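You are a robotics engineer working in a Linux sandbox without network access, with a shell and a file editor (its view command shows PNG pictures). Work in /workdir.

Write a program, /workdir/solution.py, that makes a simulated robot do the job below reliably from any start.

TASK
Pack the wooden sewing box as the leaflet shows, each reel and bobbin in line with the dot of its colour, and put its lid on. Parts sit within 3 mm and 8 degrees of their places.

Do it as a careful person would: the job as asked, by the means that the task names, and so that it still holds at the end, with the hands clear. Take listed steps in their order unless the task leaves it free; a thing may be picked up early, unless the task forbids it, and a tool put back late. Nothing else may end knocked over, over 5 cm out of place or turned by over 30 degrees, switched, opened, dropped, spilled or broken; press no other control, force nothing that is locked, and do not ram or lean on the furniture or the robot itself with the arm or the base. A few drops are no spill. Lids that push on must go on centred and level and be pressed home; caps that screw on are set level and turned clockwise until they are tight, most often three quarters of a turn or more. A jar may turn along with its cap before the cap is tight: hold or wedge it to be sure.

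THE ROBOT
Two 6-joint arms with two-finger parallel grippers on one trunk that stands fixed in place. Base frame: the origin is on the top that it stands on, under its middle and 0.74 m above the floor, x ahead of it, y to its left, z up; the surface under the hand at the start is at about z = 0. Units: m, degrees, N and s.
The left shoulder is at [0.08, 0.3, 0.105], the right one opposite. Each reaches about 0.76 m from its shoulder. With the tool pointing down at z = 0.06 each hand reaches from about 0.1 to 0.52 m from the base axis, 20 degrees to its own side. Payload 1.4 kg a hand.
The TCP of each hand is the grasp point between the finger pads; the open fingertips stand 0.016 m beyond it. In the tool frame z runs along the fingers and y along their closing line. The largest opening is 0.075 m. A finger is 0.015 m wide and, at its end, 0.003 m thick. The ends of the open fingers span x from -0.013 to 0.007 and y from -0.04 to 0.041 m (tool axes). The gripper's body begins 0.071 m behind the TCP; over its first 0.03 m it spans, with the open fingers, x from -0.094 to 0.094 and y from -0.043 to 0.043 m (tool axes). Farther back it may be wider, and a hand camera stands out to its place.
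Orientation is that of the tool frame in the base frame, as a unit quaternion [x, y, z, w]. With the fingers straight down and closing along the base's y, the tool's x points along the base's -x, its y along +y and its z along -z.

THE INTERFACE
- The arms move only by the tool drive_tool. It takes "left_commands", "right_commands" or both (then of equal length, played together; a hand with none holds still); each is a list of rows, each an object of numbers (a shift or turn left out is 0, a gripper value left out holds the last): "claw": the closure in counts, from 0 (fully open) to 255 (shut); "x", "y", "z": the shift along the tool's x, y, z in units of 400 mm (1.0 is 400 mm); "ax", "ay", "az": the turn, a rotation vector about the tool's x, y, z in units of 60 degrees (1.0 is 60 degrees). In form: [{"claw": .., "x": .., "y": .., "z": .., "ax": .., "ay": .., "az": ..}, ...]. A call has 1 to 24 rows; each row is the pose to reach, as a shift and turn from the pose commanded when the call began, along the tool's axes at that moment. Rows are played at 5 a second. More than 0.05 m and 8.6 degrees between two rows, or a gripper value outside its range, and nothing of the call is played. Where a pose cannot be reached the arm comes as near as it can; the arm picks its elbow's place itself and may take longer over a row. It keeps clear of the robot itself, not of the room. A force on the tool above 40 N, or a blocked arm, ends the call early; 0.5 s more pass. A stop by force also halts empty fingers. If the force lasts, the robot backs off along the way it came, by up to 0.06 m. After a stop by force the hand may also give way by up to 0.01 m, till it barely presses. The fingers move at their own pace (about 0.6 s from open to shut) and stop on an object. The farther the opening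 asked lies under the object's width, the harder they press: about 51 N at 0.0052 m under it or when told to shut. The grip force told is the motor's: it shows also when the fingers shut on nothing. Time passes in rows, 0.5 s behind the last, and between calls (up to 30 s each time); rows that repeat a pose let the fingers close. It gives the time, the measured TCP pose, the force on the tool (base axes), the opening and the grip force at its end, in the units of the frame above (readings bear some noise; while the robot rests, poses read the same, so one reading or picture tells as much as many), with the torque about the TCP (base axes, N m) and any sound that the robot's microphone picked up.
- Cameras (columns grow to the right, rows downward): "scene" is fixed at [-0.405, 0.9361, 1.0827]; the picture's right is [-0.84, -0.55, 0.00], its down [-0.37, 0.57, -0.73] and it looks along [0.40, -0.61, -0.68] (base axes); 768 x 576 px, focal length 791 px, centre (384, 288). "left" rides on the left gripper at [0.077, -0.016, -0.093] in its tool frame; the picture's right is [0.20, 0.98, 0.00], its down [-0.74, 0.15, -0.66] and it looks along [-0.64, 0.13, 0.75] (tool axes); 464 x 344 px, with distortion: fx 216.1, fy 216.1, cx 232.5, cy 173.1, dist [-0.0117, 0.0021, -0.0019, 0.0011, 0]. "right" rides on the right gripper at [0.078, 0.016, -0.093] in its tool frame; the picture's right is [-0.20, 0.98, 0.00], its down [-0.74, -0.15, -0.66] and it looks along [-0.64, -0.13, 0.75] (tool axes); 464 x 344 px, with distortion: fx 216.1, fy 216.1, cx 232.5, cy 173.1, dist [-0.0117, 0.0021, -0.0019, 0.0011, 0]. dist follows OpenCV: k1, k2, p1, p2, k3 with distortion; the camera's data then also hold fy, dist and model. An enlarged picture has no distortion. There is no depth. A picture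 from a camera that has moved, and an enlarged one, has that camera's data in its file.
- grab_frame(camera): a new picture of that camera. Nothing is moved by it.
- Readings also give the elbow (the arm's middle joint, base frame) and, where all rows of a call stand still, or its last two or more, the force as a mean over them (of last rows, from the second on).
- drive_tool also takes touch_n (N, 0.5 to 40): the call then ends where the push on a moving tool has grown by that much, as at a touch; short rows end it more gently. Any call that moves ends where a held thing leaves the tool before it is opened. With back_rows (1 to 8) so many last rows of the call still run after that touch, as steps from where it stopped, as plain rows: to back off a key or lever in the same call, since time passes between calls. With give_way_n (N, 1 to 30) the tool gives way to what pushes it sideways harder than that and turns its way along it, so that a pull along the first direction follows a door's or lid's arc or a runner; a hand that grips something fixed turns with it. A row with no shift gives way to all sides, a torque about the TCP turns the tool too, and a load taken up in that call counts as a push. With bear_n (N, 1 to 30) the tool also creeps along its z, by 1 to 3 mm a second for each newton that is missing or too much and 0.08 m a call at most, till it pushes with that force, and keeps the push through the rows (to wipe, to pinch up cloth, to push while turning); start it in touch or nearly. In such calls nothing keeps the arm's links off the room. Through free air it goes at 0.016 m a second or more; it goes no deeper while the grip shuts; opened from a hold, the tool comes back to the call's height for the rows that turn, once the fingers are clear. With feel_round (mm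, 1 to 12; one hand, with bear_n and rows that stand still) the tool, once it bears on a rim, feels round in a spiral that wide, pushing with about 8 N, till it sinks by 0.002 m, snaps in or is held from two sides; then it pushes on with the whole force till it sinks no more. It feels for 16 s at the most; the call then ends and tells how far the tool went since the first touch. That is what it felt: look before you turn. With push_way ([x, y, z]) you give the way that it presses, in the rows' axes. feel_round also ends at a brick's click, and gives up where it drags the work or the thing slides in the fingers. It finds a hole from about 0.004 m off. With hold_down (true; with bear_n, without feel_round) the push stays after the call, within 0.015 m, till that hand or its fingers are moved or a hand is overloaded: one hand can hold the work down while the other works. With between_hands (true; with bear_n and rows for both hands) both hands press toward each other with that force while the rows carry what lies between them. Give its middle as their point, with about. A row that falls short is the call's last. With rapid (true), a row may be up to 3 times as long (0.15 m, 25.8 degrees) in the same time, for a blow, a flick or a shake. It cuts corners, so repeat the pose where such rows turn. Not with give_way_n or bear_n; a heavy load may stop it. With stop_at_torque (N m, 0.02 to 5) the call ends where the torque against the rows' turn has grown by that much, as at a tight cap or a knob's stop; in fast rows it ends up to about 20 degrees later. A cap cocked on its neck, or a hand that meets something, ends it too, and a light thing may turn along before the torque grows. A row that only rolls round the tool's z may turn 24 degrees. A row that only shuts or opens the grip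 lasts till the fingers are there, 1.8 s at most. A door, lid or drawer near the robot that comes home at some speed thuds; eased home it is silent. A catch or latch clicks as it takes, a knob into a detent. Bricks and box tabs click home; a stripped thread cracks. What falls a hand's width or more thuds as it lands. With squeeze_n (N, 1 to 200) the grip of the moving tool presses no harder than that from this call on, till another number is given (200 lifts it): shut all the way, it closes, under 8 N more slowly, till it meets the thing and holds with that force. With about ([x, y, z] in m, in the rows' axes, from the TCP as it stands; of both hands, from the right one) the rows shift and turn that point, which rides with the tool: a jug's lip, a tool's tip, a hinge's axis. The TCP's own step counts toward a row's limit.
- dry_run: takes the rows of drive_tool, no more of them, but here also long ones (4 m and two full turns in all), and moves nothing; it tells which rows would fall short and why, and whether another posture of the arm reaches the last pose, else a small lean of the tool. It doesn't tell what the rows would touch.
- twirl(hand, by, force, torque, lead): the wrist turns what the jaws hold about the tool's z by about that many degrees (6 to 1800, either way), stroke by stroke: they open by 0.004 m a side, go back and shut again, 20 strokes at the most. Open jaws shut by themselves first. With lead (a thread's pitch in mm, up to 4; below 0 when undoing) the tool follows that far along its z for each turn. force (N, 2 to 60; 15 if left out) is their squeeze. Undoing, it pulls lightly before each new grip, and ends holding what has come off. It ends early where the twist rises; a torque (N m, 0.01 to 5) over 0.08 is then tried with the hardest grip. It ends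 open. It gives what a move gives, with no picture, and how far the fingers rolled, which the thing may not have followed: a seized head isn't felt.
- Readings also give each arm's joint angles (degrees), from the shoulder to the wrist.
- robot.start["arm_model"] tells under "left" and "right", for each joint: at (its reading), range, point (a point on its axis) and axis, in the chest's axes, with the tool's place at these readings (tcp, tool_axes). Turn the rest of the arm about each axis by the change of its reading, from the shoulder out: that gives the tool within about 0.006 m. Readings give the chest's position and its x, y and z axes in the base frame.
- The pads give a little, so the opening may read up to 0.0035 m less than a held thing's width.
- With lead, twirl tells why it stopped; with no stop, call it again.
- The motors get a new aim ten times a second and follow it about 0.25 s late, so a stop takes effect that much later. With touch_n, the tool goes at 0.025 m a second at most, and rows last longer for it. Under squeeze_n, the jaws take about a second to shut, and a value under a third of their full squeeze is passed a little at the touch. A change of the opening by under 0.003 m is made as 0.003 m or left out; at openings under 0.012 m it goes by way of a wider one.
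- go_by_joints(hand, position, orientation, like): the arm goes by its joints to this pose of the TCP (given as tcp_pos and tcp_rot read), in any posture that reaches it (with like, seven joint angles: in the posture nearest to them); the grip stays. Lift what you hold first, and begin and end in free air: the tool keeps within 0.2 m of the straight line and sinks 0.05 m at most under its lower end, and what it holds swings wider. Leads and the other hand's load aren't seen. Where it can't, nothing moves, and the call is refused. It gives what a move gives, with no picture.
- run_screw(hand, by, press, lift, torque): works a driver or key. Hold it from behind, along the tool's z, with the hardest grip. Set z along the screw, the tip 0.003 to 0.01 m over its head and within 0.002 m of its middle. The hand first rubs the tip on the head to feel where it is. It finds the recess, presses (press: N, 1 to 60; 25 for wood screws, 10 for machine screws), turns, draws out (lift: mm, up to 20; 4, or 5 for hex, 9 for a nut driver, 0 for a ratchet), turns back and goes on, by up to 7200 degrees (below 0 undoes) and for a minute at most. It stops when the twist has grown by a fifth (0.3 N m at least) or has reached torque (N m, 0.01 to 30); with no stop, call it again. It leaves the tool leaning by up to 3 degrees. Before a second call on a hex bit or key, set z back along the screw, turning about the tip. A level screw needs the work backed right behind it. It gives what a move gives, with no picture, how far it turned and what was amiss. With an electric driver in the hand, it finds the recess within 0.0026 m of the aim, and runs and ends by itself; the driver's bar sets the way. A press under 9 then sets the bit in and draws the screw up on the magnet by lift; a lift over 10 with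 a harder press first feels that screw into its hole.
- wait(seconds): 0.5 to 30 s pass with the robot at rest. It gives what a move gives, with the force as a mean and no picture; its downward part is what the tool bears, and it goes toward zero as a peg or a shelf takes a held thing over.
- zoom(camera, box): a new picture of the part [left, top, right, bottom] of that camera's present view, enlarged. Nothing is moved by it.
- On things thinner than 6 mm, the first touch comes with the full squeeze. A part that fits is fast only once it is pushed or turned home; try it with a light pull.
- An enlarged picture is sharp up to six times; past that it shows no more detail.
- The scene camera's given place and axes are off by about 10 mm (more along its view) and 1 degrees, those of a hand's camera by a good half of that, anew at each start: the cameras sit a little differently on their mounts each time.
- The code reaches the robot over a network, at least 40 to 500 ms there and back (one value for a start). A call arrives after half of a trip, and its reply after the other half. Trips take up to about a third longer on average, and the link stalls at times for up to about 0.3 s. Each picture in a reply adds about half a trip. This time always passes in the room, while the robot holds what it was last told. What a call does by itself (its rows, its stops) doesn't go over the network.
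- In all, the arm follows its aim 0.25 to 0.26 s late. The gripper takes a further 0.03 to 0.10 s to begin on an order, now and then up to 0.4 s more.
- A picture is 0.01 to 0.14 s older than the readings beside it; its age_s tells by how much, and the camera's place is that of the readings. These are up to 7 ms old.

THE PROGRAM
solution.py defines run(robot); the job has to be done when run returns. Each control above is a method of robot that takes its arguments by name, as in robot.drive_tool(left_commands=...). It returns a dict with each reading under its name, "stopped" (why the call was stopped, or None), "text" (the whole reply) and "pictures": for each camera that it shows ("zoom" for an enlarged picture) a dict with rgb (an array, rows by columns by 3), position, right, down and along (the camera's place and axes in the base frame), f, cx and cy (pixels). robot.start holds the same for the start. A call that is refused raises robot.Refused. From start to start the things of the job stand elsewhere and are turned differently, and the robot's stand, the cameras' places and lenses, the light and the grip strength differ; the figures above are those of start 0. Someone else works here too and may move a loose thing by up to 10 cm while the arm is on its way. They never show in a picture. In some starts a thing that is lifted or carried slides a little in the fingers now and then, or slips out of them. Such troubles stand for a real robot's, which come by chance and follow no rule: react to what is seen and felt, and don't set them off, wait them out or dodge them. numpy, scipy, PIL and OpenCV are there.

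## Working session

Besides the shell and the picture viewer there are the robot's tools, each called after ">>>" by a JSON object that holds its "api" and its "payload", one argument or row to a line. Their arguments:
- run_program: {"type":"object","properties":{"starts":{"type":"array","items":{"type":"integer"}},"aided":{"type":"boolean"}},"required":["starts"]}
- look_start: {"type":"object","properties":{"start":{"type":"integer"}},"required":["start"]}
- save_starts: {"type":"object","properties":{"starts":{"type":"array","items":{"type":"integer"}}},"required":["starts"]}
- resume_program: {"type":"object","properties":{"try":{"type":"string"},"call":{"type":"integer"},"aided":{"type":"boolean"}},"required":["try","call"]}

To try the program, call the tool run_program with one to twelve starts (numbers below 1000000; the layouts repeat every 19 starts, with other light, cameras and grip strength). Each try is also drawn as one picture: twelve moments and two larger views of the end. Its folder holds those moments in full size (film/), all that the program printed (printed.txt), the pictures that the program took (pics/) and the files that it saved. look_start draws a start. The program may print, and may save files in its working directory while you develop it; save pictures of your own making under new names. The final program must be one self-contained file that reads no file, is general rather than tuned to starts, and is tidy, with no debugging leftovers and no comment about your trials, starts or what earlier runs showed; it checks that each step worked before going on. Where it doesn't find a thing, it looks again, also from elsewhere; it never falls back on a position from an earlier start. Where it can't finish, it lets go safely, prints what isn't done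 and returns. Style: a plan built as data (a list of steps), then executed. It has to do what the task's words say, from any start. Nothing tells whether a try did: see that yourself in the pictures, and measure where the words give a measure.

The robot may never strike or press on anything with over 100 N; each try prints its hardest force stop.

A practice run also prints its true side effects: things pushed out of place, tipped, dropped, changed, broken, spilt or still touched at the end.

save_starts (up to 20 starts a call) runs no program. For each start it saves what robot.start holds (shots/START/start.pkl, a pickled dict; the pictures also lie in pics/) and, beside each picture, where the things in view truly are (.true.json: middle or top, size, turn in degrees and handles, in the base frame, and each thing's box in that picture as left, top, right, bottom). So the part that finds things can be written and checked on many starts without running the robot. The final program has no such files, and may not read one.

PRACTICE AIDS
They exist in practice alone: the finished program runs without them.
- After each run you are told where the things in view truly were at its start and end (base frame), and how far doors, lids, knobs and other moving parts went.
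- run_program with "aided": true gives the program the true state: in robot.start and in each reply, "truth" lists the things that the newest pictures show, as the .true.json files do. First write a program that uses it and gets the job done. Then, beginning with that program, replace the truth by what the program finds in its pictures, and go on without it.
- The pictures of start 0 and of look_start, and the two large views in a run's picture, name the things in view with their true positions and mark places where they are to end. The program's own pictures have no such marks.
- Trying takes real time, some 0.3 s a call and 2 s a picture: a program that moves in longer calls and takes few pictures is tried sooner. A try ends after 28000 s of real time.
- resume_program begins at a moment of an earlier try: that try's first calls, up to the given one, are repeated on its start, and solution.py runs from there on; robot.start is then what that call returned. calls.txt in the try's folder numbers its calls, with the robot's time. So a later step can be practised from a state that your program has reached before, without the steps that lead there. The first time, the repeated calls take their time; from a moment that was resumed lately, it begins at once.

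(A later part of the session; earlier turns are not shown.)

```bash
cd /workdir && wc -l mod/*.py && ls runs | tail -20 && cat mod/job.py
```

```text
   178 mod/arm.py
    87 mod/belief.py
    57 mod/dev.py
   139 mod/geometry.py
   161 mod/job.py
   301 mod/planner.py
   248 mod/search.py
   232 mod/shapes.py
   374 mod/skills.py
   310 mod/vision.py
   218 mod/world.py
  2305 total
025_start6
025_start8
025_start9
026_start5
027_start10
027_start2
027_start4
027_start8
028_start191
028_start192
028_start196
028_start198
029_start191
029_start198
029_start200
029_start201
029_start203
029_start204
029_start205
029_start208
from skills import *

# ---------------------------------------------------------------- the job

TRIES = 12


class Job(Packer):
    """Carries out the steps of the plan. due holds the parts that belong in the box by now, step by step."""

    def __init__(self, robot):
        super().__init__(robot)
        self.due = []

    def effort(self, part):
        return 30 if part.lost else min(self.router(part, self.goal(part)).take(part.T).cost, 60)

    def pack(self, *names):
        """Packs some parts, the handiest first, after any earlier one that has come off its seat."""
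        if names and (parts := [self.parts[name] for name in names]) not in self.due:
            self.due.append(parts)
        while loose := next(filter(None, ([part for part in step if not part.packed] for step in self.due)), None):
            if self.held:
                part = self.held
            else:
                part = loose[0] if len(loose) == 1 else min(loose, key=lambda p: self.effort(p) + 10 * max(p.tries - 2, 0))
            part.tries += 1
            dev(part.name, self.robot.n, round(self.robot.t), clock())
            if part.tries > TRIES:
                raise Hopeless(f'the {part.name} could not be packed')
            if not self.held:
                if part.lost:
                    self.hunt(part)
                try:
                    self.take(part, self.goal(part))
                except NoGrip:
                    self.take(self.blocker(part), None)
            self.put(self.goal(self.held) if self.held in loose else None)
            keep(self, f'state{self.robot.n}')  # dev

    def blocker(self, part):
        """The neighbour without which a part could be gripped; if none can be moved, they are looked for afresh."""
        for other in self.neighbours(part, 0.1):
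            if np.isfinite(self.router(part, self.goal(part), other).take(part.T).cost):
                dev('  blocker', other.name)
                if np.isfinite(self.router(other, None).take(other.T).cost):
                    return other
                other.lost = True
                self.hunt(other)
        part.lost = True
        raise Trouble(f'no grip fits the {part.name}')

    def check_box(self):
        """Looks over everything in the box, and packs again what is not on its seat."""
        self.pack()
        doubtful = [part for step in self.due for part in step]
        for side in (0, 0.9, -0.9):
            for view in self.glimpse(self.belief.place('box')[:3, 3], side, 0.2) if doubtful else ():
                self.things()
                dump(self, view, doubtful[0], doubtful[0].T, 'all')  # dev
                doubtful = [part for part in doubtful if not self.verdict(part, view)[0]]
        for part in doubtful:
            for view in self.glimpse(part.body.centre, 0, 0.13):
                self.inspect(part, view.name)

    def check_lid(self):
        """Makes sure, with the hands away, that the lid is square on the box."""
        self.pack()
        lid = self.parts['lid']
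        self.park(*SIDE)
        self.check_landmarks()
        self.things()
        view = self.close_up('scene', lid.body)
        sighting, _ = self.sight(view, lid, spread((1, 1, 0.3), (0.2, 0.2, 0.4)), spread((12, 12, 2), (1, 1, 4)))
        dev(' lid', (apply(sighting.T, LID.centre) - lid.body.centre) / MM, untwist(sighting.T @ inv(lid.T), lid.body.centre)[3:] / DEG)
        dump(self, view, lid, lid.T, 'shut')  # dev
        if length(apply(sighting.T, LID.corners) - lid.body.corners).max() > 7 * MM:
            lid.packed, lid.T = False, sighting.T
            raise Trouble('the lid is not square on the box')

    def recover(self):
        """After a mishap: lifts the hand clear, letting go of a load that is stuck or gone, and looks for the box and the board."""
        for arm in self.arms.values():
            arm.sag = np.zeros(6)
        if self.held:
            arm = self.arms[self.holder]
            arm.grip(None)
            if arm.opening > max(self.width - 5 * MM, 2 * MM):
                with contextlib.suppress(Caught):
                    self.withdraw()
            if self.perch or arm.opening < max(self.width - 5 * MM, 2 * MM):
                self.things()
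                arm.grip(opening_for(self.width, LET_GO))
                self.held.lost, self.held = True, None
        self.withdraw()
        if self.surveyed:
            self.check_landmarks()

    def rest(self):
        """Sets down what is still held, and takes the hands clear."""
        if self.held:
            self.put(None)
        self.withdraw()
        self.park(*SIDE)

    def carry_out(self, step):
        """Does a step, recovering from mishaps on the way; tells whether it got done."""
        for attempt in range(step.attempts):
            try:
                if attempt:
                    self.recover()
                step.action(self, *step.parts)
                return True
            except Trouble as trouble:
                print(f'{step.title}: {trouble}')
                dev('TROUBLE', trouble, self.robot.n)
                if isinstance(trouble, Hopeless):
                    break
        return False


class Hopeless(Trouble):
    """Trying again has not helped."""


@dataclasses.dataclass
class Step:
    title: str
    action: callable
    parts: tuple = ()
    attempts: int = 20


PLAN = [
    Step('get ready', Job.wake, attempts=3),
    Step('find the box', Job.find_box, attempts=3),
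    Step('find the parts', Job.find_parts, attempts=3),
    Step('put the reels on their pegs', Job.pack, tuple(f'{thread} reel' for thread in THREADS)),
    Step('put the bobbins on their pins', Job.pack, tuple(f'{thread} bobbin' for thread in THREADS)),
    Step('put the tape measure in its ring', Job.pack, ('tape measure',)),
    Step('put in the pincushion, the thimble and the chalk', Job.pack, ('pincushion', 'thimble', 'chalk')),
    Step('put in the needle tube', Job.pack, ('needle tube',)),
    Step('slide the divider in', Job.pack, ('divider',)),
    Step('check the packed box', Job.check_box),
    Step('put the lid on', Job.pack, ('lid',)),
    Step('check the lid', Job.check_lid),
]
FINISH = Step('take the hands clear', Job.rest, attempts=3)


def run(robot):
    robot = Counted(robot)  # dev
    job, left = Job(robot), list(PLAN)
    left = resume(job, left)  # dev
    while left and job.carry_out(left[0]):
        left.pop(0)
        if job.surveyed: keep(job, f'state{robot.n}')  # dev
    if not job.carry_out(FINISH):
        left.append(FINISH)
    print('Not done: ' + '; '.join(step.title for step in left) if left else 'The sewing box is packed and its lid is on.')
    dev('END', [step.title for step in left], robot.n, robot.t, clock())
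```

```bash
cd /workdir && cat mod/search.py
```

```text
from world import *

# ---------------------------------------------------------------- finding things

SURE, LIKELY = 0.66, 0.55
LEVEL, ASKEW = spread((0, 0, 0.5), (0.5, 0.5, 0)), spread((2, 2, 2), (10, 10, 10))
HOLDERS = {DIVIDER: shift(0.122, 0, 0.006) @ turn(Z, 90 * DEG), CHALK: shift(0.01, 0.093, 0.006) @ turn(Z, 90 * DEG)}
PARTS_AREA = (0.01, 0.57), (-0.38, 0.13)


class Finder(World):
    """Finds the box, the board, the leaflet and the parts, wherever they are."""

    def best_rectangle(self, view, shape, height, area, *but):
        """The pose of a box, board or lid anywhere in an area, and the share of its edges that the view shows."""
        others, found = self.scenery(view, *but), [(None, 0.0)]
        for T in shift(z=6 * MM * (shape is LID)) @ np.array(rectangles(view, shape.hi[:2], height, area, 7)):
            for twin in (T, T @ turn(Z, np.pi))[:1 + (shape is not LID)]:
                for cov in (spread((7, 7, 4), (0.6, 0.6, 2)), spread(4, 0.7)):
                    fit = Fit(view, [Body(shape, twin)], others, twin[:3, 3], cov)
                    twin = fit.motion @ twin
                    if fit.score < 0.25:
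                        break
                found.append((twin, fit.score * min(fit.count / 150, 1)))
            if max(score for _, score in found) > 0.62:
                break
        return max(found, key=lambda f: f[1])

    def find_rectangle(self, shape, height, area, *but):
        for widen in (0, 0.05, 0.12):
            wider = tuple((lo - widen, hi + widen) for lo, hi in area)
            view = self.overview(wider, *but)
            T, score = self.best_rectangle(view, shape, height, wider, *but)
            if score > 0.45:
                return T, view
        raise Trouble('the box, its lid or the board is not to be seen')

    def find_landmark(self, name, shape, height, area):
        T, view = self.find_rectangle(shape, height, area, name)
        self.landmarks[name] = shape
        self.belief.put(name, shift(*T[:2, 3]) @ turn(Z, np.arctan2(T[Y, X], T[X, X])), spread((8, 8, 0), (0, 0, 1.5)))
        self.align(view)
        return view

    def find_lid(self, area):
        """The lid lies level, on its board or on the table."""
        lid = self.parts['lid']
        T, view = self.find_rectangle(LID, 0.018, area, lid)
        ray, height = T[:3, 3] - view.eye, self.ground(T[:3, 3], lid) if self.surveyed else 6 * MM
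        lid.T, lid.lost = shift(*view.eye + ray * (height - view.eye[Z]) / ray[Z]) @ turn(Z, np.arctan2(T[Y, X], T[X, X])), False

    def find_leaflet(self):
        """The leaflet stands behind the board and the box, leaning back."""
        board = self.belief.place('board')
        view = self.overview(((board[X, 3] + 0.14, board[X, 3] + 0.34), (board[Y, 3] + 0.03, board[Y, 3] + 0.56)))
        guesses = board @ shift(0.165, np.array([0.3, 0.25, 0.35, 0.2, 0.4]), 0.002) @ turn(Y, -58 * DEG)
        fits = [(Fit(view, [Body(LEAFLET, T)], self.scenery(view), T[:3, 3], spread((8, 18, 0.5), (0.1, 1, 2))), T) for T in guesses]
        fit, T = max(fits, key=lambda f: f[0].score)
        self.props['leaflet'] = Body(LEAFLET, fit.motion @ T if fit.score > 0.5 else guesses[0])

    def read_dots(self, view):
        points = apply(self.belief.place('box'), np.array([(x, DOT_ROW, SHELF) for x in COLUMNS]) * MM)
        uv, clear = view.project(points), cast(view.eye, unit(points - view.eye), self.scenery(view))[0] > length(points - view.eye) - 2 * MM
        colours, expected = sample(view.rgb, uv), RGB[[PAINTS.index(t) for t in THREADS]]
        self.dots += (clear & view.shows(uv))[:, None] * length(colours[:, None] - expected)

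    def ground(self, point, part):
        """The height of the table, board, floor, shelf or lid that a part would rest on at a point."""
        tops = [0.0]
        for body in (*self.fixtures(), *(b for b in self.things(part) if b.shape is LID)):
            blocks, p = body.shape.blocks, apply(inv(body.T), point)[:2]
            wide = (np.ptp(blocks[:, :2], axis=2) > 0.04) & (blocks[:, :2, 0] < p) & (p < blocks[:, :2, 1])
            tops += list(blocks[wide.all(1), Z, 1] + body.T[Z, 3])
        return max(tops)

    def resting(self, part, view, seed, pitch, yaw):
        """A part, so turned, that rests where a view sees the point seed."""
        shape, ray = part.kind.shape, seed - view.eye
        R = turn(Z, yaw) @ turn(Y, pitch) @ shift(*-shape.centre)
        for _ in range(2):
            seed = view.eye + ray * (self.ground(seed, part) - apply(R, part.kind.outline)[:, Z].min() - view.eye[Z]) / ray[Z]
        return Body(shape, shift(*seed) @ R)

    def postures(self, part, view, seed):
        """Likely poses of a part at a seed, each with the freedom that goes with it: standing, lying or leaning."""
        kind, others = part.kind, self.scenery(view, part)
        for pitches, yaws, freedom in (((0,), range(0, 1 if kind.round else 180, 20), LEVEL),
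                                       ((90,), range(0, 180 if len(kind.flips) > 1 else 360, 36), LEVEL), ((20, 45), range(0, 360, 72), ASKEW)):
            cov = freedom + spread((4, 4, 0), (0, 0, 15))
            patches = [Patch(view, self.resting(part, view, seed, p * DEG, yaw * DEG), others, kind.colour) for p in pitches for yaw in yaws]
            T, match = max((patch.search(cov, 3) for patch in patches if patch.seen > 0.15), key=lambda t: t[1], default=(None, 0))
            if match > 0.25:
                sighting = Sighting(view, Body(kind.shape, T), others, kind.colour, cov * 0.5)
                if sighting.quality > 0.42:
                    yield sighting.T, freedom

    def confirm(self, part, T, freedom, views):
        """A part's pose as all views that show it there have it, and how well they agree with it."""
        shape, cov, votes = part.kind.shape, freedom + spread((3, 3, 0), (0, 0, 4)), []
        for view in views:
            body, others = Body(shape, T), self.scenery(view, part)
            if view.shows(view.project(body.corners)).any() and Patch(view, body, others, part.kind.colour).seen > 0.3:
                sighting = Sighting(view, body, others, part.kind.colour, cov)
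                votes.append(((sighting.match + sighting.score) / 2, sighting.seen * min(view.pixels_per_metre(body.centre) * MM, 1.5)))
                if votes[-1][0] > LIKELY:
                    T, cov = sighting.T, sighting.cov + spread((1.5, 1.5, 0), (0, 0, 1)) + 0.1 * freedom
                elif len(votes) > 1 and max(votes)[0] < LIKELY:
                    break
        quality, weight = np.array([(0.3, 0.2), *votes]).T
        doubt = buried(apply(T, part.kind.outline), [*self.fixtures(), *self.things(part)]) + 0.05 * (freedom is ASKEW)
        return T, quality @ weight / weight.sum() - doubt

    def candidates(self, part, views, area):
        shape, wooden = part.kind.shape, [self.landmark(name) for name in self.landmarks]
        if shape in HOLDERS:
            yield self.belief.place('board') @ HOLDERS[shape], LEVEL
        for view in views:
            known = [*self.things(part), self.props['leaflet'], STAND, POSTS, *(fingers(view.tool, view.opening) if view.name in SIDE else [])]
            for seed in blobs(view, part.kind.colour, min(shape.hi[X], 0.02), shape.centre[Z] + 5 * MM, area, known, wooden, 3):
                yield from self.postures(part, view, seed)

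    def find(self, part, views, area, least, witnesses=()):
        """Looks for a part in some views; others may bear out what they show."""
        best = None, least
        for T, freedom in self.candidates(part, views, area):
            best = max(best, self.confirm(part, T, freedom, [*views, *witnesses]), key=lambda b: b[1])
            if best[1] > SURE:
                break
        if best[0] is not None:
            part.T, part.lost = best[0], False
            part.quality = best[1]  # dev
        return best[0] is not None

    def glance(self, hand, point, side=0.0, distance=0.18):
        """A view of a point from a hand's camera, if that hand gets there."""
        if not self.visit(hand, point, side, distance):
            return []
        view = self.picture(hand)
        self.align(view)
        return [view]

    def glimpse(self, point, side=0.0, distance=0.16):
        """A view of a point from the hand that is nearer to it, or else from the other."""
        first, second = sorted(SIDE, key=lambda hand: length(self.arms[hand].tool[:3, 3] - point) + length(SHOULDER[hand] - point))
        return self.glance(first, point, side, distance) or self.glance(second, point, side, distance)

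    def looks(self, point):
        """Views of the place round a point and then of the whole table, each with the area to search in it."""
        if point is not None:
            yield [self.overview(around(point, 0.14))], around(point, 0.14)
            for side in (0, 0.9, -0.9):
                yield self.glimpse(point * (1, 1, 0), side, 0.2), around(point, 0.16)
        for x, y in itertools.product((0.13, 0.43), (-0.25, 0.05, 0.35)):
            yield [self.overview(around((x, y), 0.17))], around((x, y), 0.17)
        for y, x in itertools.product((-0.15, 0, -0.3, 0.15, 0.35), (0.45, 0.3, 0.13)):
            yield self.glimpse(np.array([x, y, 0]), 0, 0.2), around((x, y), 0.14)

    def hunt(self, part):
        """Looks for a part that was not seen or is no longer where it was, till a second, closer look bears it out."""
        last, seen = part.T, []
        if part.kind.shape is LID:
            self.find_lid(around(last[:3, 3], 0.28))
        for views, area in self.looks(None if last is None else part.body.centre) if part.lost else ():
            if self.find(part, views, area, LIKELY - 0.07, seen[-3:]):
                closer = self.glimpse(part.body.centre, 0.5, 0.13)
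                closer += [self.picture(view.name, part.body.centre + grid(around((0, 0), 0.04), 2, 0), 3) for view in closer]
                dev('  hunt', part.name, part.body.centre / MM, f'{part.quality:.2f}', len(seen))
                if self.find(part, closer[::-1] + views, around(part.body.centre, 0.025), LIKELY - 0.03):
                    break
                part.T, part.lost = last, True
            seen += views
        if part.lost:
            raise Trouble(f'the {part.name} is not to be seen')
        dev('  found', part.name, part.body.centre / MM, part.T[Z, :3])
        part.vouched = last is not None and length(part.body.centre - apply(last, part.kind.shape.centre)) < 6 * MM

    def review(self, view, part):
        """Follows up the loose neighbours of a part that a view does not show where they were."""
        for other in self.neighbours(part, 0.16):
            patch = Patch(view, other.body, self.scenery(view, other), other.kind.colour)
            if patch.seen > 0.6 and (match := patch.search(spread((2.5, 2.5, 1), 2), 2)[1]) < 0.3:
                before = other.body.centre  # dev
                self.find(other, [view], around(other.body.centre, 0.13), LIKELY + 0.05)
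                dev('  review', other.name, f'{match:.2f}', (other.body.centre - before) / MM)

    def neighbours(self, part, reach):
        """The loose parts near a part, the nearest first."""
        loose = [other for other in self.parts.values() if other.T is not None and not other.packed and other.kind.shape is not LID]
        apart = {other: length(apply(other.T, other.kind.outline) - part.body.centre).min() for other in loose if other is not part}
        return sorted((other for other in apart if apart[other] < reach), key=apart.get)

    def check_landmarks(self):
        """Finds the box and the board again, if they are no longer where they were."""
        for name, height in (('box', RIM * MM), ('board', 6 * MM)):
            middle = self.belief.place(name)[:3, 3]
            self.belief.loosen(name, spread((1, 1, 0), (0, 0, 0.3)))
            self.unblock(grid(around(middle, 0.14)))
            score = self.align(self.picture('scene', grid(around(middle, 0.17)))).get(name, 0)
            dev('  landmark', name, f'{score:.2f}')
            if score < 0.6:
                with contextlib.suppress(Trouble):
                    self.find_landmark(name, self.landmarks[name], height, around(middle, 0.27))
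                    dev('  REFOUND', (self.belief.place(name)[:3, 3] - middle) / MM)

    # ------------------------------------------------------------ the first look round

    def wake(self):
        """Lifts the hands out of the way, and finds how the cameras sit."""
        for arm in self.arms.values():
            if arm.tool[Z, 3] < 0.16:
                arm.follow([arm.q - np.array([0, 20, 0, 0, 0, 0]) * DEG])
        self.park(*SIDE)
        for hand in SIDE:
            if not any(self.calibrate(hand) for _ in range(2)):
                raise Trouble(f'the {hand} camera does not show its fingers')
        self.belief.learn(self.picture('scene'), lambda x: np.eye(4), [STAND], [TABLE, POSTS])

    def find_box(self):
        """Finds the box, its lid, the board and the leaflet, and reads the dots."""
        views = [self.find_landmark('box', box_shape(), RIM * MM, BOX_AREA)]
        self.find_landmark('board', BOARD, 6 * MM, BOARD_AREA)
        self.wall = min(self.wall, self.belief.place('board')[Y, 3] - 0.3)
        self.find_leaflet()
        self.find_lid(LID_AREA)
        self.props['lid board'] = Body(LID_BOARD, shift(z=-6 * MM) @ self.parts['lid'].T)
        for side in (0, -0.8):
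            views += self.glance('left', self.belief.place('box')[:3, 3], side)
        for view in views:
            self.read_dots(view)
        if (self.dots.argmin(1) != linear_sum_assignment(self.dots)[1]).sum() > 1:
            raise Trouble('the dots are hard to tell apart')
        self.landmarks['box'] = box_shape(self.threads())
        dev('dots', self.threads(), self.dots.argmin(1))

    def find_parts(self):
        """Finds the parts; one that stays hidden is searched for when its turn comes."""
        views = [self.overview(area) for area in PART_AREAS]
        for hand, x, y, side in (('left', 0, 0.08, 0), ('right', -0.1, 0, 0), ('right', 0.05, 0, 0.6), ('right', 0.03, -0.08, -0.4)):
            views += self.glance(hand, self.belief.place('board')[:3, 3] + (x, y, 0), side)
        for least, part in itertools.product((LIKELY + 0.05, LIKELY - 0.05), self.parts.values()):
            if part.T is None:
                part.lost = not self.find(part, views, PARTS_AREA, least)
        for part in self.parts.values():
            if part.lost:
                dev('unseen', part.name)
                with contextlib.suppress(Trouble):
                    self.hunt(part)
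        self.surveyed = True
```

```bash
cd /workdir && cat mod/skills.py
```

```text
from search import *

# ---------------------------------------------------------------- taking and placing

SQUEEZE, HOPS, HOVER, LEAN = 45, 14, 3 * MM, 9 * DEG
JUST_GRIPPED, AT_REST, SLID = spread((1.5, 0.6, 1.5), 0.8), spread((0.8, 0.4, 0.8), (0.5, 1.3, 0.5)), spread((3.5, 0.6, 3.5), (1.5, 7, 1.5))


def about_centre(cov, tool, centre):
    """The covariance of a twist, given about the pinch in the tool's axes, about another point in the outer axes."""
    A = block_diag(tool[:3, :3], tool[:3, :3])
    A[:3, 3:] = np.cross(tool[:3, :3].T, centre - apply(tool, PINCH)).T
    return A @ cov @ A.T


class Hunch:
    """Where a seat may truly be, as shifts and a turn from where it is seen, after the places where the part did not go in.
    It is least sure along the line of sight."""

    def __init__(self, part, ray):
        self.half, self.play = part.kind.shape.hi[1::-1] * (not part.kind.round), np.array(part.play) * MM
        steps = np.array(list(itertools.product(range(-9, 10), range(-9, 10), range(-4, 5) if self.half.any() else [0])))
        self.spots, self.odds = steps * (0.5 * MM, 0.5 * MM, 0.3 * DEG), 1 + dot(steps ** 2, 1 / np.array([12, 12, 6]))
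        self.odds = (self.odds - (steps[:, :2] @ unit(ray)[:2]) ** 2 / 13) ** -4

    def enters(self, spot):
        off = np.abs(spot[..., None, :] - self.spots)
        return 0.5 - 0.5 * np.tanh((off[..., :2] + off[..., 2:] * self.half - self.play).max(-1) / (0.5 * MM))

    def best(self):
        spots = self.spots[np.argsort(-self.odds)[:150]]
        return spots[(self.enters(spots) @ self.odds).argmax()]

    def rule_out(self, spot):
        self.odds *= 1 - 0.8 * self.enters(spot)


class Packer(Finder):
    """Takes parts and sets them down under the hands' cameras. perch is the hand that works low down and the height above it;
    first_grip is how the held part sat in the fingers when it was lifted or last slid."""

    perch, first_grip, width = None, None, 0.0

    def router(self, part, goal, *without):
        spare = [shift(z=6 * MM) @ self.props['lid board'].T] if part.kind.shape is LID else []
        return Router(self.belief, self.terrain(part, *without), part.kind, goal, part.T, spare)

    def approach(self, move):
        """Brings the tool to where it can come straight down, over the box to above its rim; tells whether it could."""
        if not np.isfinite(move.cost):
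            raise NoGrip('no grip fits')
        lifts = np.linspace(move.lift, max(move.lift, move.final * ((RIM + 6) * MM - move.T[Z, 3])), 5)
        reached = joint_room(self.belief.joints(move.hand, shift(z=lifts) @ move.tool)) > 1.5 * DEG
        self.perch, above, opening = None, shift(z=max(lifts[reached], default=move.lift)) @ move.tool, None if self.held else self.gape(move)
        self.park(*set(SIDE) - {move.hand})
        try:
            self.travel(move.hand, self.belief.joints(move.hand, above), opening, [self.belief.joints(move.hand, move.tool)])
        except NoWay:
            dev('  no way')
            self.belief.shunned[move.hand].append((self.belief.joints(move.hand, move.tool), 20))
            return False
        self.arms[move.hand].home_in(above, opening)
        self.perch = move.hand, move.tool[Z, 3] + move.lift
        return True

    def withdraw(self):
        if self.perch:
            hand, height = self.perch
            self.arms[hand].rise(max(height - self.arms[hand].tool[Z, 3], MM), bool(self.held))
            self.perch = None

    def gape(self, move):
        """How wide the fingers may open above a part, to be out of the camera's way."""
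        terrain, tool = self.terrain(), shift(z=move.lift - 4 * MM) @ move.tool
        return max(w for w in (WIDE, 0.055, 0.04, move.opening) if w == move.opening or terrain.clearance(carry(tool, hand_balls(w))) > 5 * MM)

    def close_up(self, camera, body):
        return self.picture(camera, body.centre + 1.5 * (body.corners - body.centre), 4.5)

    def sight(self, view, part, near, far, T=None):
        """Where a view shows a part: near its place or near T, unless it fits clearly better farther off; and whether it does."""
        others, body = self.scenery(view, part), part.body
        near = Sighting(view, body if T is None else Body(body.shape, T), others, part.kind.colour, near)
        far = Sighting(view, body, others, part.kind.colour, far)
        dev('   ', *(f'{s.match:.2f}/{s.score:.2f}' for s in (near, far)), f'seen {near.seen:.2f}', end='')
        return (far, True) if far.score + 0.5 * far.match > near.score + 0.5 * near.match + 0.1 else (near, False)

    # ------------------------------------------------------------ taking

    def study(self, part, hand):
        """Looks at a part from close by, and tells how far above its ground it seems to be."""
        view = self.picture(hand)
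        self.align(view)
        self.review(view, part)
        view, shape = self.close_up(hand, part.body), part.kind.shape
        far = spread((5, 5, 4), (0.6, 0.6, 2)) if shape is LID else spread((4, 4, 1.5), 4)
        sighting, _ = self.sight(view, part, spread((1.5, 1.5, 1), 1), far)
        T, tilt = sighting.T, np.arccos(min(abs(sighting.T[Z, Z]), 1))
        dev(' study', (T - part.T)[:3, 3] / MM, f'tilt {tilt / DEG:.1f}', true_off(self, view, part, T))
        dump(self, view, part, part.T, 'study')  # dev
        if sighting.match + sighting.score < 0.9 or sighting.seen < 0.2:
            if part.vouched:
                return 0.0
            part.lost = True
            raise Trouble(f'the {part.name} is not seen where it was')
        centre, level = apply(T, shape.centre), min(tilt, 90 * DEG - tilt) < 5 * DEG
        if tilt < 5 * DEG or part.kind.round:
            heading, pitch = T[:2, X if tilt < 5 * DEG else Z], np.arccos(np.clip(T[Z, Z], -1, 1))
            pitch = np.round(pitch / (90 * DEG)) * 90 * DEG if level else pitch
            T = shift(*centre) @ turn(Z, np.arctan2(*heading[::-1])) @ turn(Y, pitch) @ shift(*-shape.centre)
        above = apply(T, shape.points)[:, Z].min() - self.ground(centre, part)
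        above *= level and abs(above) < 4 * MM
        part.T = shift(z=-above) @ T
        return above

    def take(self, part, goal):
        move = self.router(part, goal).take(part.T)
        for _ in range(6):
            if not self.approach(move):
                move = self.router(part, goal).take(part.T)
                continue
            above = self.study(part, move.hand)
            last, move = move, self.router(part, goal).take(part.T, nearness=2.0)
            dev('  take', move.hand, f'cost {move.cost:.1f} room {move.room / MM:.1f} above {above / MM:.1f}')
            if move.hand == last.hand and alike(move.tool, last.tool, 8 * MM, 10 * DEG):
                break
        else:
            raise Trouble(f'no grip on the {part.name}')
        arm, tool, part.vouched = self.arms[move.hand], shift(z=above) @ move.tool, False
        arm.home_in(shift(z=move.lift - 4 * MM) @ tool, move.opening)
        self.perch = move.hand, tool[Z, 3] + move.lift
        lag = arm.descend(tool)
        dev('  down', (arm.tool - tool)[:3, 3] / MM, arm.sag / DEG)
        if lag < 3.5 * MM:
            before = arm.tool  # dev
            arm.grip(0, squeeze_n=SQUEEZE)
            grip = inv(arm.tool) @ shift(z=above) @ part.T
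            dev('  grip', f'{arm.opening / MM:.1f}', move.width / MM, (inv(before) @ arm.tool)[:3, 3] / MM)
            if -4.5 * MM < arm.opening - move.width < 1.5 * MM:
                self.held, self.holder, self.width = part, move.hand, move.width
                self.grip = self.first_grip = shift(y=-apply(grip, part.kind.shape.centre)[Y]) @ grip
                self.withdraw()
                return self.check_load(JUST_GRIPPED)
            arm.grip(move.opening)
        self.belief.shunned[move.hand].append((arm.q, 3))
        raise Trouble(f'the fingers missed the {part.name}')

    def check_load(self, doubt=AT_REST):
        """Measures how the held part sits in the fingers; it may have slid."""
        part, centre = self.held, apply(self.load(), self.held.kind.shape.centre)
        view = self.close_up(self.holder, Body(part.kind.shape, self.load()))
        tool = self.arms[self.holder].tool
        sighting, slid = self.sight(view, part, about_centre(doubt, tool, centre), about_centre(SLID, tool, centre), tool @ self.first_grip)
        dump(self, view, part, part.T, 'load')  # dev
        d = untwist(inv(tool) @ sighting.T @ inv(self.first_grip), apply(inv(tool), part.body.centre))  # dev
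        if sighting.quality > 0.42:
            self.grip = inv(tool) @ sighting.T
            if slid or doubt is JUST_GRIPPED:
                self.first_grip = self.grip
        dev(' load' + ' SLID' * slid, d[:3] / MM, d[3:] / DEG, true_off(self, view, part, self.load()))

    # ------------------------------------------------------------ placing

    def put(self, goal):
        """Brings the held part to its seat at goal, or to a stop on the way."""
        part, arm, router = self.held, self.arms[self.holder], self.router(self.held, goal)
        move = router.put(arm.hand, self.grip, self.width)
        for _ in range(6):
            dev('  put', f'cost {move.cost:.1f} room {move.room / MM:.1f}', move.final, move.T[:3, 3] / MM if move.hand else '')
            if not self.approach(move):
                move = router.put(arm.hand, self.grip, self.width)
                continue
            if move.final:
                self.watch()
            else:
                self.check_load()
            last, move = move, router.put(arm.hand, self.grip, self.width, nearness=2.0)
            if move.final == last.final and alike(move.tool, last.tool, 8 * MM, 10 * DEG):
                break
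        else:
            raise Trouble(f'no way to set the {part.name} down')
        if move.final:
            self.insert(move)
        else:
            arm.glide(shift(z=4 * MM) @ move.tool)
            lag = arm.glide(shift(z=-3 * MM) @ move.tool, 2 * MM)
            dev('  stop', lag / MM)
        arm.ease()
        arm.grip(move.opening)
        self.held, part.packed, part.T = None, move.final, move.T
        self.withdraw()
        if move.final:
            arm.grip(self.gape(move))
            self.inspect(part, arm.hand)

    def spot_box(self, view, mm):
        """How well a view shows the box, which may have shifted by so much."""
        self.belief.loosen('box', spread((mm, mm, 0), (0, 0, mm / 3.5)))
        score = self.align(view).get('box', 0)
        dev(f'    box {score:.2f}' + '!' * (mm > 1), end='')
        return score

    def watch(self):
        """Looks at the held part and at the box under it, which only the lid hides."""
        if self.held.kind.shape is not LID:
            view = self.picture(self.holder)
            if self.spot_box(view, 0.7) < 0.45 and self.spot_box(view, 6) < 0.55:
                dump(self, view, self.held, self.held.T, 'nobox')  # dev
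                self.belief.shunned[self.holder].append((self.arms[self.holder].q, 2))
                raise Trouble('the box is not seen where it was')
        self.check_load()

    def over(self, move, height, spot=(0, 0, 0), lean=None):
        """The tool's pose that holds the part so high over its seat, shifted and turned by spot, and leaning over one end of its foot."""
        grip, goal, lean = self.grip, self.goal(self.held), move.lean if lean is None else lean
        end = np.sign(lean) * self.held.kind.shape.hi[X]
        there = shift(*spot[:2], height) @ turn(Z, spot[2]) @ shift(end - lean / LEAN * 3 * MM) @ turn(Y, lean) @ shift(-end)
        return goal @ there @ inv(goal) @ self.held.kind.nearest(goal, move.tool @ grip) @ inv(grip)

    def off_seat(self, move):
        """How far the held part is shifted and turned from its seat, and how high above it the highest corner of its foot is."""
        goal, kind = self.goal(self.held), self.held.kind
        T = inv(goal) @ self.arms[self.holder].tool @ inv(self.over(move, 0)) @ goal
        corners = kind.shape.corners * (1, 1, 0) * 0.9 * (not kind.round)
        return np.r_[T[:2, 3], np.arctan2(T[Y, X], T[X, X])], apply(T, corners)[:, Z].max()

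    def insert(self, move):
        """Lowers the held part softly; while it is held up, looks where it has landed, hops to the likeliest place and tries there."""
        part, shape, arm, catch = self.held, self.held.kind.shape, self.arms[self.holder], self.held.catch * MM
        if shape is DIVIDER:
            self.duck_in(move)
        move.lean = lean = self.leaning(move) if shape is CHALK else 0.0
        knack = self.tip_in if lean else {DIVIDER: self.rub_in, LID: self.tuck_in}.get(shape, self.lower)
        arm.home_in(self.over(move, catch + HOVER))
        self.watch()
        hunch, drift = Hunch(part, (part.body.centre - self.belief.camera(arm.hand)[:3, 3]) @ self.goal(part)[:3, :3]), np.zeros(3)
        for _ in range(3 if shape is LID else HOPS):
            spot, move.lean = hunch.best(), lean
            aim = spot - drift
            aim = aim + BIAS * (shape is LID and _ == 0)  # dev
            for _ in range(3):
                arm.home_in(self.over(move, catch + HOVER, aim))
                off = np.abs(self.off_seat(move)[0] - aim)
                dev('  hover', spot / (MM, MM, DEG), (self.off_seat(move)[0] - aim) / (MM, MM, DEG), f'{(self.off_seat(move)[1] - catch) / MM:.1f}')
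                if (off[:2] + off[2] * hunch.half < np.maximum(0.75 * hunch.play, 0.6 * MM)).all():
                    break
            if knack(move, aim):
                return
            felt = self.off_seat(move)  # dev
            self.watch()
            landed, height = self.off_seat(move)
            dev('  BLOCKED', landed / (MM, MM, DEG), f'rest {(catch - height) / MM:.1f} felt', felt[0] / (MM, MM, DEG), f'{(catch - felt[1]) / MM:.1f}')
            hunch.rule_out(landed)
            drift += 0.3 * np.clip(landed - spot, *np.outer((-1, 1), (1.5 * MM, 1.5 * MM, 0.5 * DEG)))
            arm.rise(max(catch - height, 0) + 2 * HOVER, True)
        if shape not in (DIVIDER, LID):
            self.belief.shunned[arm.hand].append((arm.q, 4))
        raise Trouble(f'the {part.name} does not go in')

    def leaning(self, move):
        """Toward which end there is room for the chalk to lean on its way in."""
        terrain, low = self.terrain(), self.held.catch * MM - 8 * MM
        tools = np.array([[self.over(move, low, (x * lean / LEAN * MM, 0, 0), lean) for x in (0, 4)] for lean in (LEAN, -LEAN)])
        cost = strain(self.belief, terrain, self.holder, tools, self.width, 0, 12 * MM, self.held.body.corners)[0].max(1)
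        dev('  lean', cost)
        return (LEAN, -LEAN)[cost.argmin()] * np.isfinite(cost.min())

    def tip_in(self, move, spot):
        """Dips the low end of a leaning part into its slot, draws it up to the slot's end and rights it; tells whether it got home."""
        arm, catch, lean = self.arms[self.holder], self.held.catch * MM, move.lean
        arm.glide(self.over(move, catch - 6.5 * MM, spot), 2.5 * MM)
        dev('  dip', self.off_seat(move)[0] / (MM, MM, DEG), f'{(catch - self.off_seat(move)[1]) / MM:.1f}', arm.force)
        if self.off_seat(move)[1] > catch - 3.6 * MM:
            return False
        way = [(2, 1), (4, 1), (6, 1), (7, 1), *((3 + 4 * share, share) for share in (1, 0.85, 0.65, 0.45, 0.25, 0.1, 0))]
        spot, move.lean = self.off_seat(move)[0] * (0, 1, 1), 0.0
        arm.sweep(self.belief.joints(arm.hand, np.array([self.over(move, catch - 6.5 * MM, spot + (x * lean / LEAN * MM, 0, 0), share * lean)
                                                          for x, share in way])))
        dev('  righted', self.off_seat(move)[0] / (MM, MM, DEG), f'{(catch - self.off_seat(move)[1]) / MM:.1f}', arm.force)
        return self.lower(move, self.off_seat(move)[0])

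    def duck_in(self, move):
        """Takes the divider past the box's rim turned aside, where it has room at both ends."""
        arm, low = self.arms[self.holder], self.held.catch * MM + 2 * HOVER
        spot = max([(0, 0, 16 * DEG), (0, 0, -16 * DEG)], key=lambda s: joint_room(self.belief.joints(arm.hand, self.over(move, low, s))))
        arm.home_in(self.over(move, (RIM - FLOOR) * MM + 2 * HOVER, spot))
        if arm.descend(self.over(move, low, spot), 3 * MM) > 3.5 * MM:
            raise Trouble('the divider is caught on the rim')
        arm.glide(self.over(move, low))

    def rub_in(self, move, spot):
        """Lowers the divider; if it lands on its guides, rubs it to and fro so that its ends drop into their slots."""
        arm, across = self.arms[self.holder], self.goal(self.held)[:3, Y]
        if self.lower(move, spot):
            return True
        landed, sway = arm.tool, 0
        for end in (7, -7, 11, -11, 0):
            way, sway = np.linspace(sway, end, abs(end - sway) // 2 + 1)[1:, None] * across - (0, 0, 4), end
            arm.sweep(self.belief.joints(arm.hand, shift(*way.T * MM) @ landed))
            dev('  rub', end, self.off_seat(move)[0] / (MM, MM, DEG), f'{(landed - arm.tool)[Z, 3] / MM:.1f} {self.off_seat(move)[1] / MM:.1f}', arm.force)
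        return self.lower(move, self.off_seat(move)[0])

    def tuck_in(self, move, spot):
        """Dips one corner of the lid into the box, draws it up to the box's corner and levels it; tells whether it got home."""
        arm, goal, level = self.arms[self.holder], self.goal(self.held), self.over(move, 0, spot)

        def tipped(aside, height, share=1.0):
            return goal @ shift(aside * MM, aside * MM, height * MM) @ turn(X, 2 * DEG * share) @ turn(Y, -1.3 * DEG * share) @ inv(goal) @ level

        arm.home_in(tipped(4.5, 16))
        arm.descend(tipped(4.5, 5), 4 * MM)
        dev('  dip', self.off_seat(move)[0] / (MM, MM, DEG), f'{(arm.tool - level)[Z, 3] / MM:.1f}', arm.force)
        way = [*((aside, 4.5) for aside in (2.5, 0.5, -1.5, -3.5, -5.5, -7, -7)), (-7, 3, 0.7), (-6.5, 1.5, 0.4), (-6, 0, 0.15), (-5, -1, 0), (-3, -1, 0)]
        arm.sweep(self.belief.joints(arm.hand, np.array([tipped(*step) for step in way])))
        dev('  levelled', self.off_seat(move)[0] / (MM, MM, DEG), f'{(arm.tool - level)[Z, 3] / MM:.1f} {self.off_seat(move)[1] / MM:.1f}', arm.force)
        self.belief.loosen('box', spread((2, 2, 0), (0, 0, 0.5)))
        return self.lower(move, self.off_seat(move)[0])

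    def lower(self, move, spot):
        """Lowers the held part in short steps and, once it is in, presses it home; tells whether it is."""
        part, arm, catch = self.held, self.arms[self.holder], self.held.catch * MM
        floor, extra = min(move.drop, part.kind.drop) - 2 * MM, 2.5 * MM
        height = max(min(catch, self.off_seat(move)[1]) - 5 * MM, floor)
        while True:
            lag = arm.glide(self.over(move, height, spot), 2.5 * MM if height > catch - 8 * MM else 4 * MM)
            reached = self.off_seat(move)[1]
            dev('  in', f'{height / MM:.1f} lag {lag / MM:.1f}', self.off_seat(move)[0] / (MM, MM, DEG), f'{reached / MM:.1f}', arm.force)
            if lag < 2.5 * MM and height > floor:
                height = height - 9 * MM if height > floor + 12 * MM else floor
            elif extra and floor + 3.5 * MM < reached < catch - 0.8 * MM and not part.tight:
                height, extra = height - extra, 0
            else:
                break
        if reached > catch - (1.2 if part.tight else 2.5) * MM:
            return False
        for force in (12, 19, 26) if part.tight else (5,):
            if force <= part.tight or floor + 3.5 * MM < self.off_seat(move)[1] < catch - 2 * MM:
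                spot, height = self.off_seat(move)
                arm.press(self.over(move, max(floor + 2 * MM, height - 7 * MM), spot), self.goal(part)[:3, 3], force)
                dev('  after', f'{self.off_seat(move)[1] / MM:.1f}')
        return self.off_seat(move)[1] < max(min(0.6 * catch, 6 * MM), min(catch - 2.5 * MM, floor + 5 * MM))

    # ------------------------------------------------------------ checking

    def verdict(self, part, view):
        """Whether a view shows a packed part on its seat (None if it doesn't tell), and where it does show it."""
        sighting, _ = self.sight(view, part, spread((0.5, 0.5, 0.7), 1), spread((1.5, 1.5, 3.5), (5, 5, 2)))
        off, tilt = apply(sighting.T, part.kind.shape.centre) - part.body.centre, angle_between(sighting.T[:3, Z], part.T[:3, Z])
        most_off, most_tilt = (np.array([12, 12, 3.5]) * MM, 0.9 * DEG) if part.kind.shape is LID else (2.8 * MM, 7 * DEG)
        dev(' seat', part.name, off / MM, f'tilt {tilt / DEG:.1f}', true_off(self, view, part, part.T))
        if sighting.seen < 0.3:
            return None, part.T
        return sighting.match + sighting.score > 0.8 and length(off / most_off) < 1 and tilt < most_tilt, sighting.T

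    def inspect(self, part, hand):
        """Looks whether a part is on its seat, if need be from other sides too; if not, it counts as loose again."""
        against = []
        for side in (None, 0.8, -0.8):
            views = self.glimpse(part.body.centre, side, 0.13) if side else [self.picture(hand)]
            for view in views:
                if not side:
                    self.align(view)
                self.things()
                view = self.close_up(view.name, part.body)
                dump(self, view, part, part.T, 'seat')  # dev
                seated, T = self.verdict(part, view)
                if seated:
                    return
                against += [T] * (seated is not None)
            if len(against) > 1:
                break
        if against:
            part.packed, part.T = False, against[-1]
            raise Trouble(f'the {part.name} is not on its seat')
```

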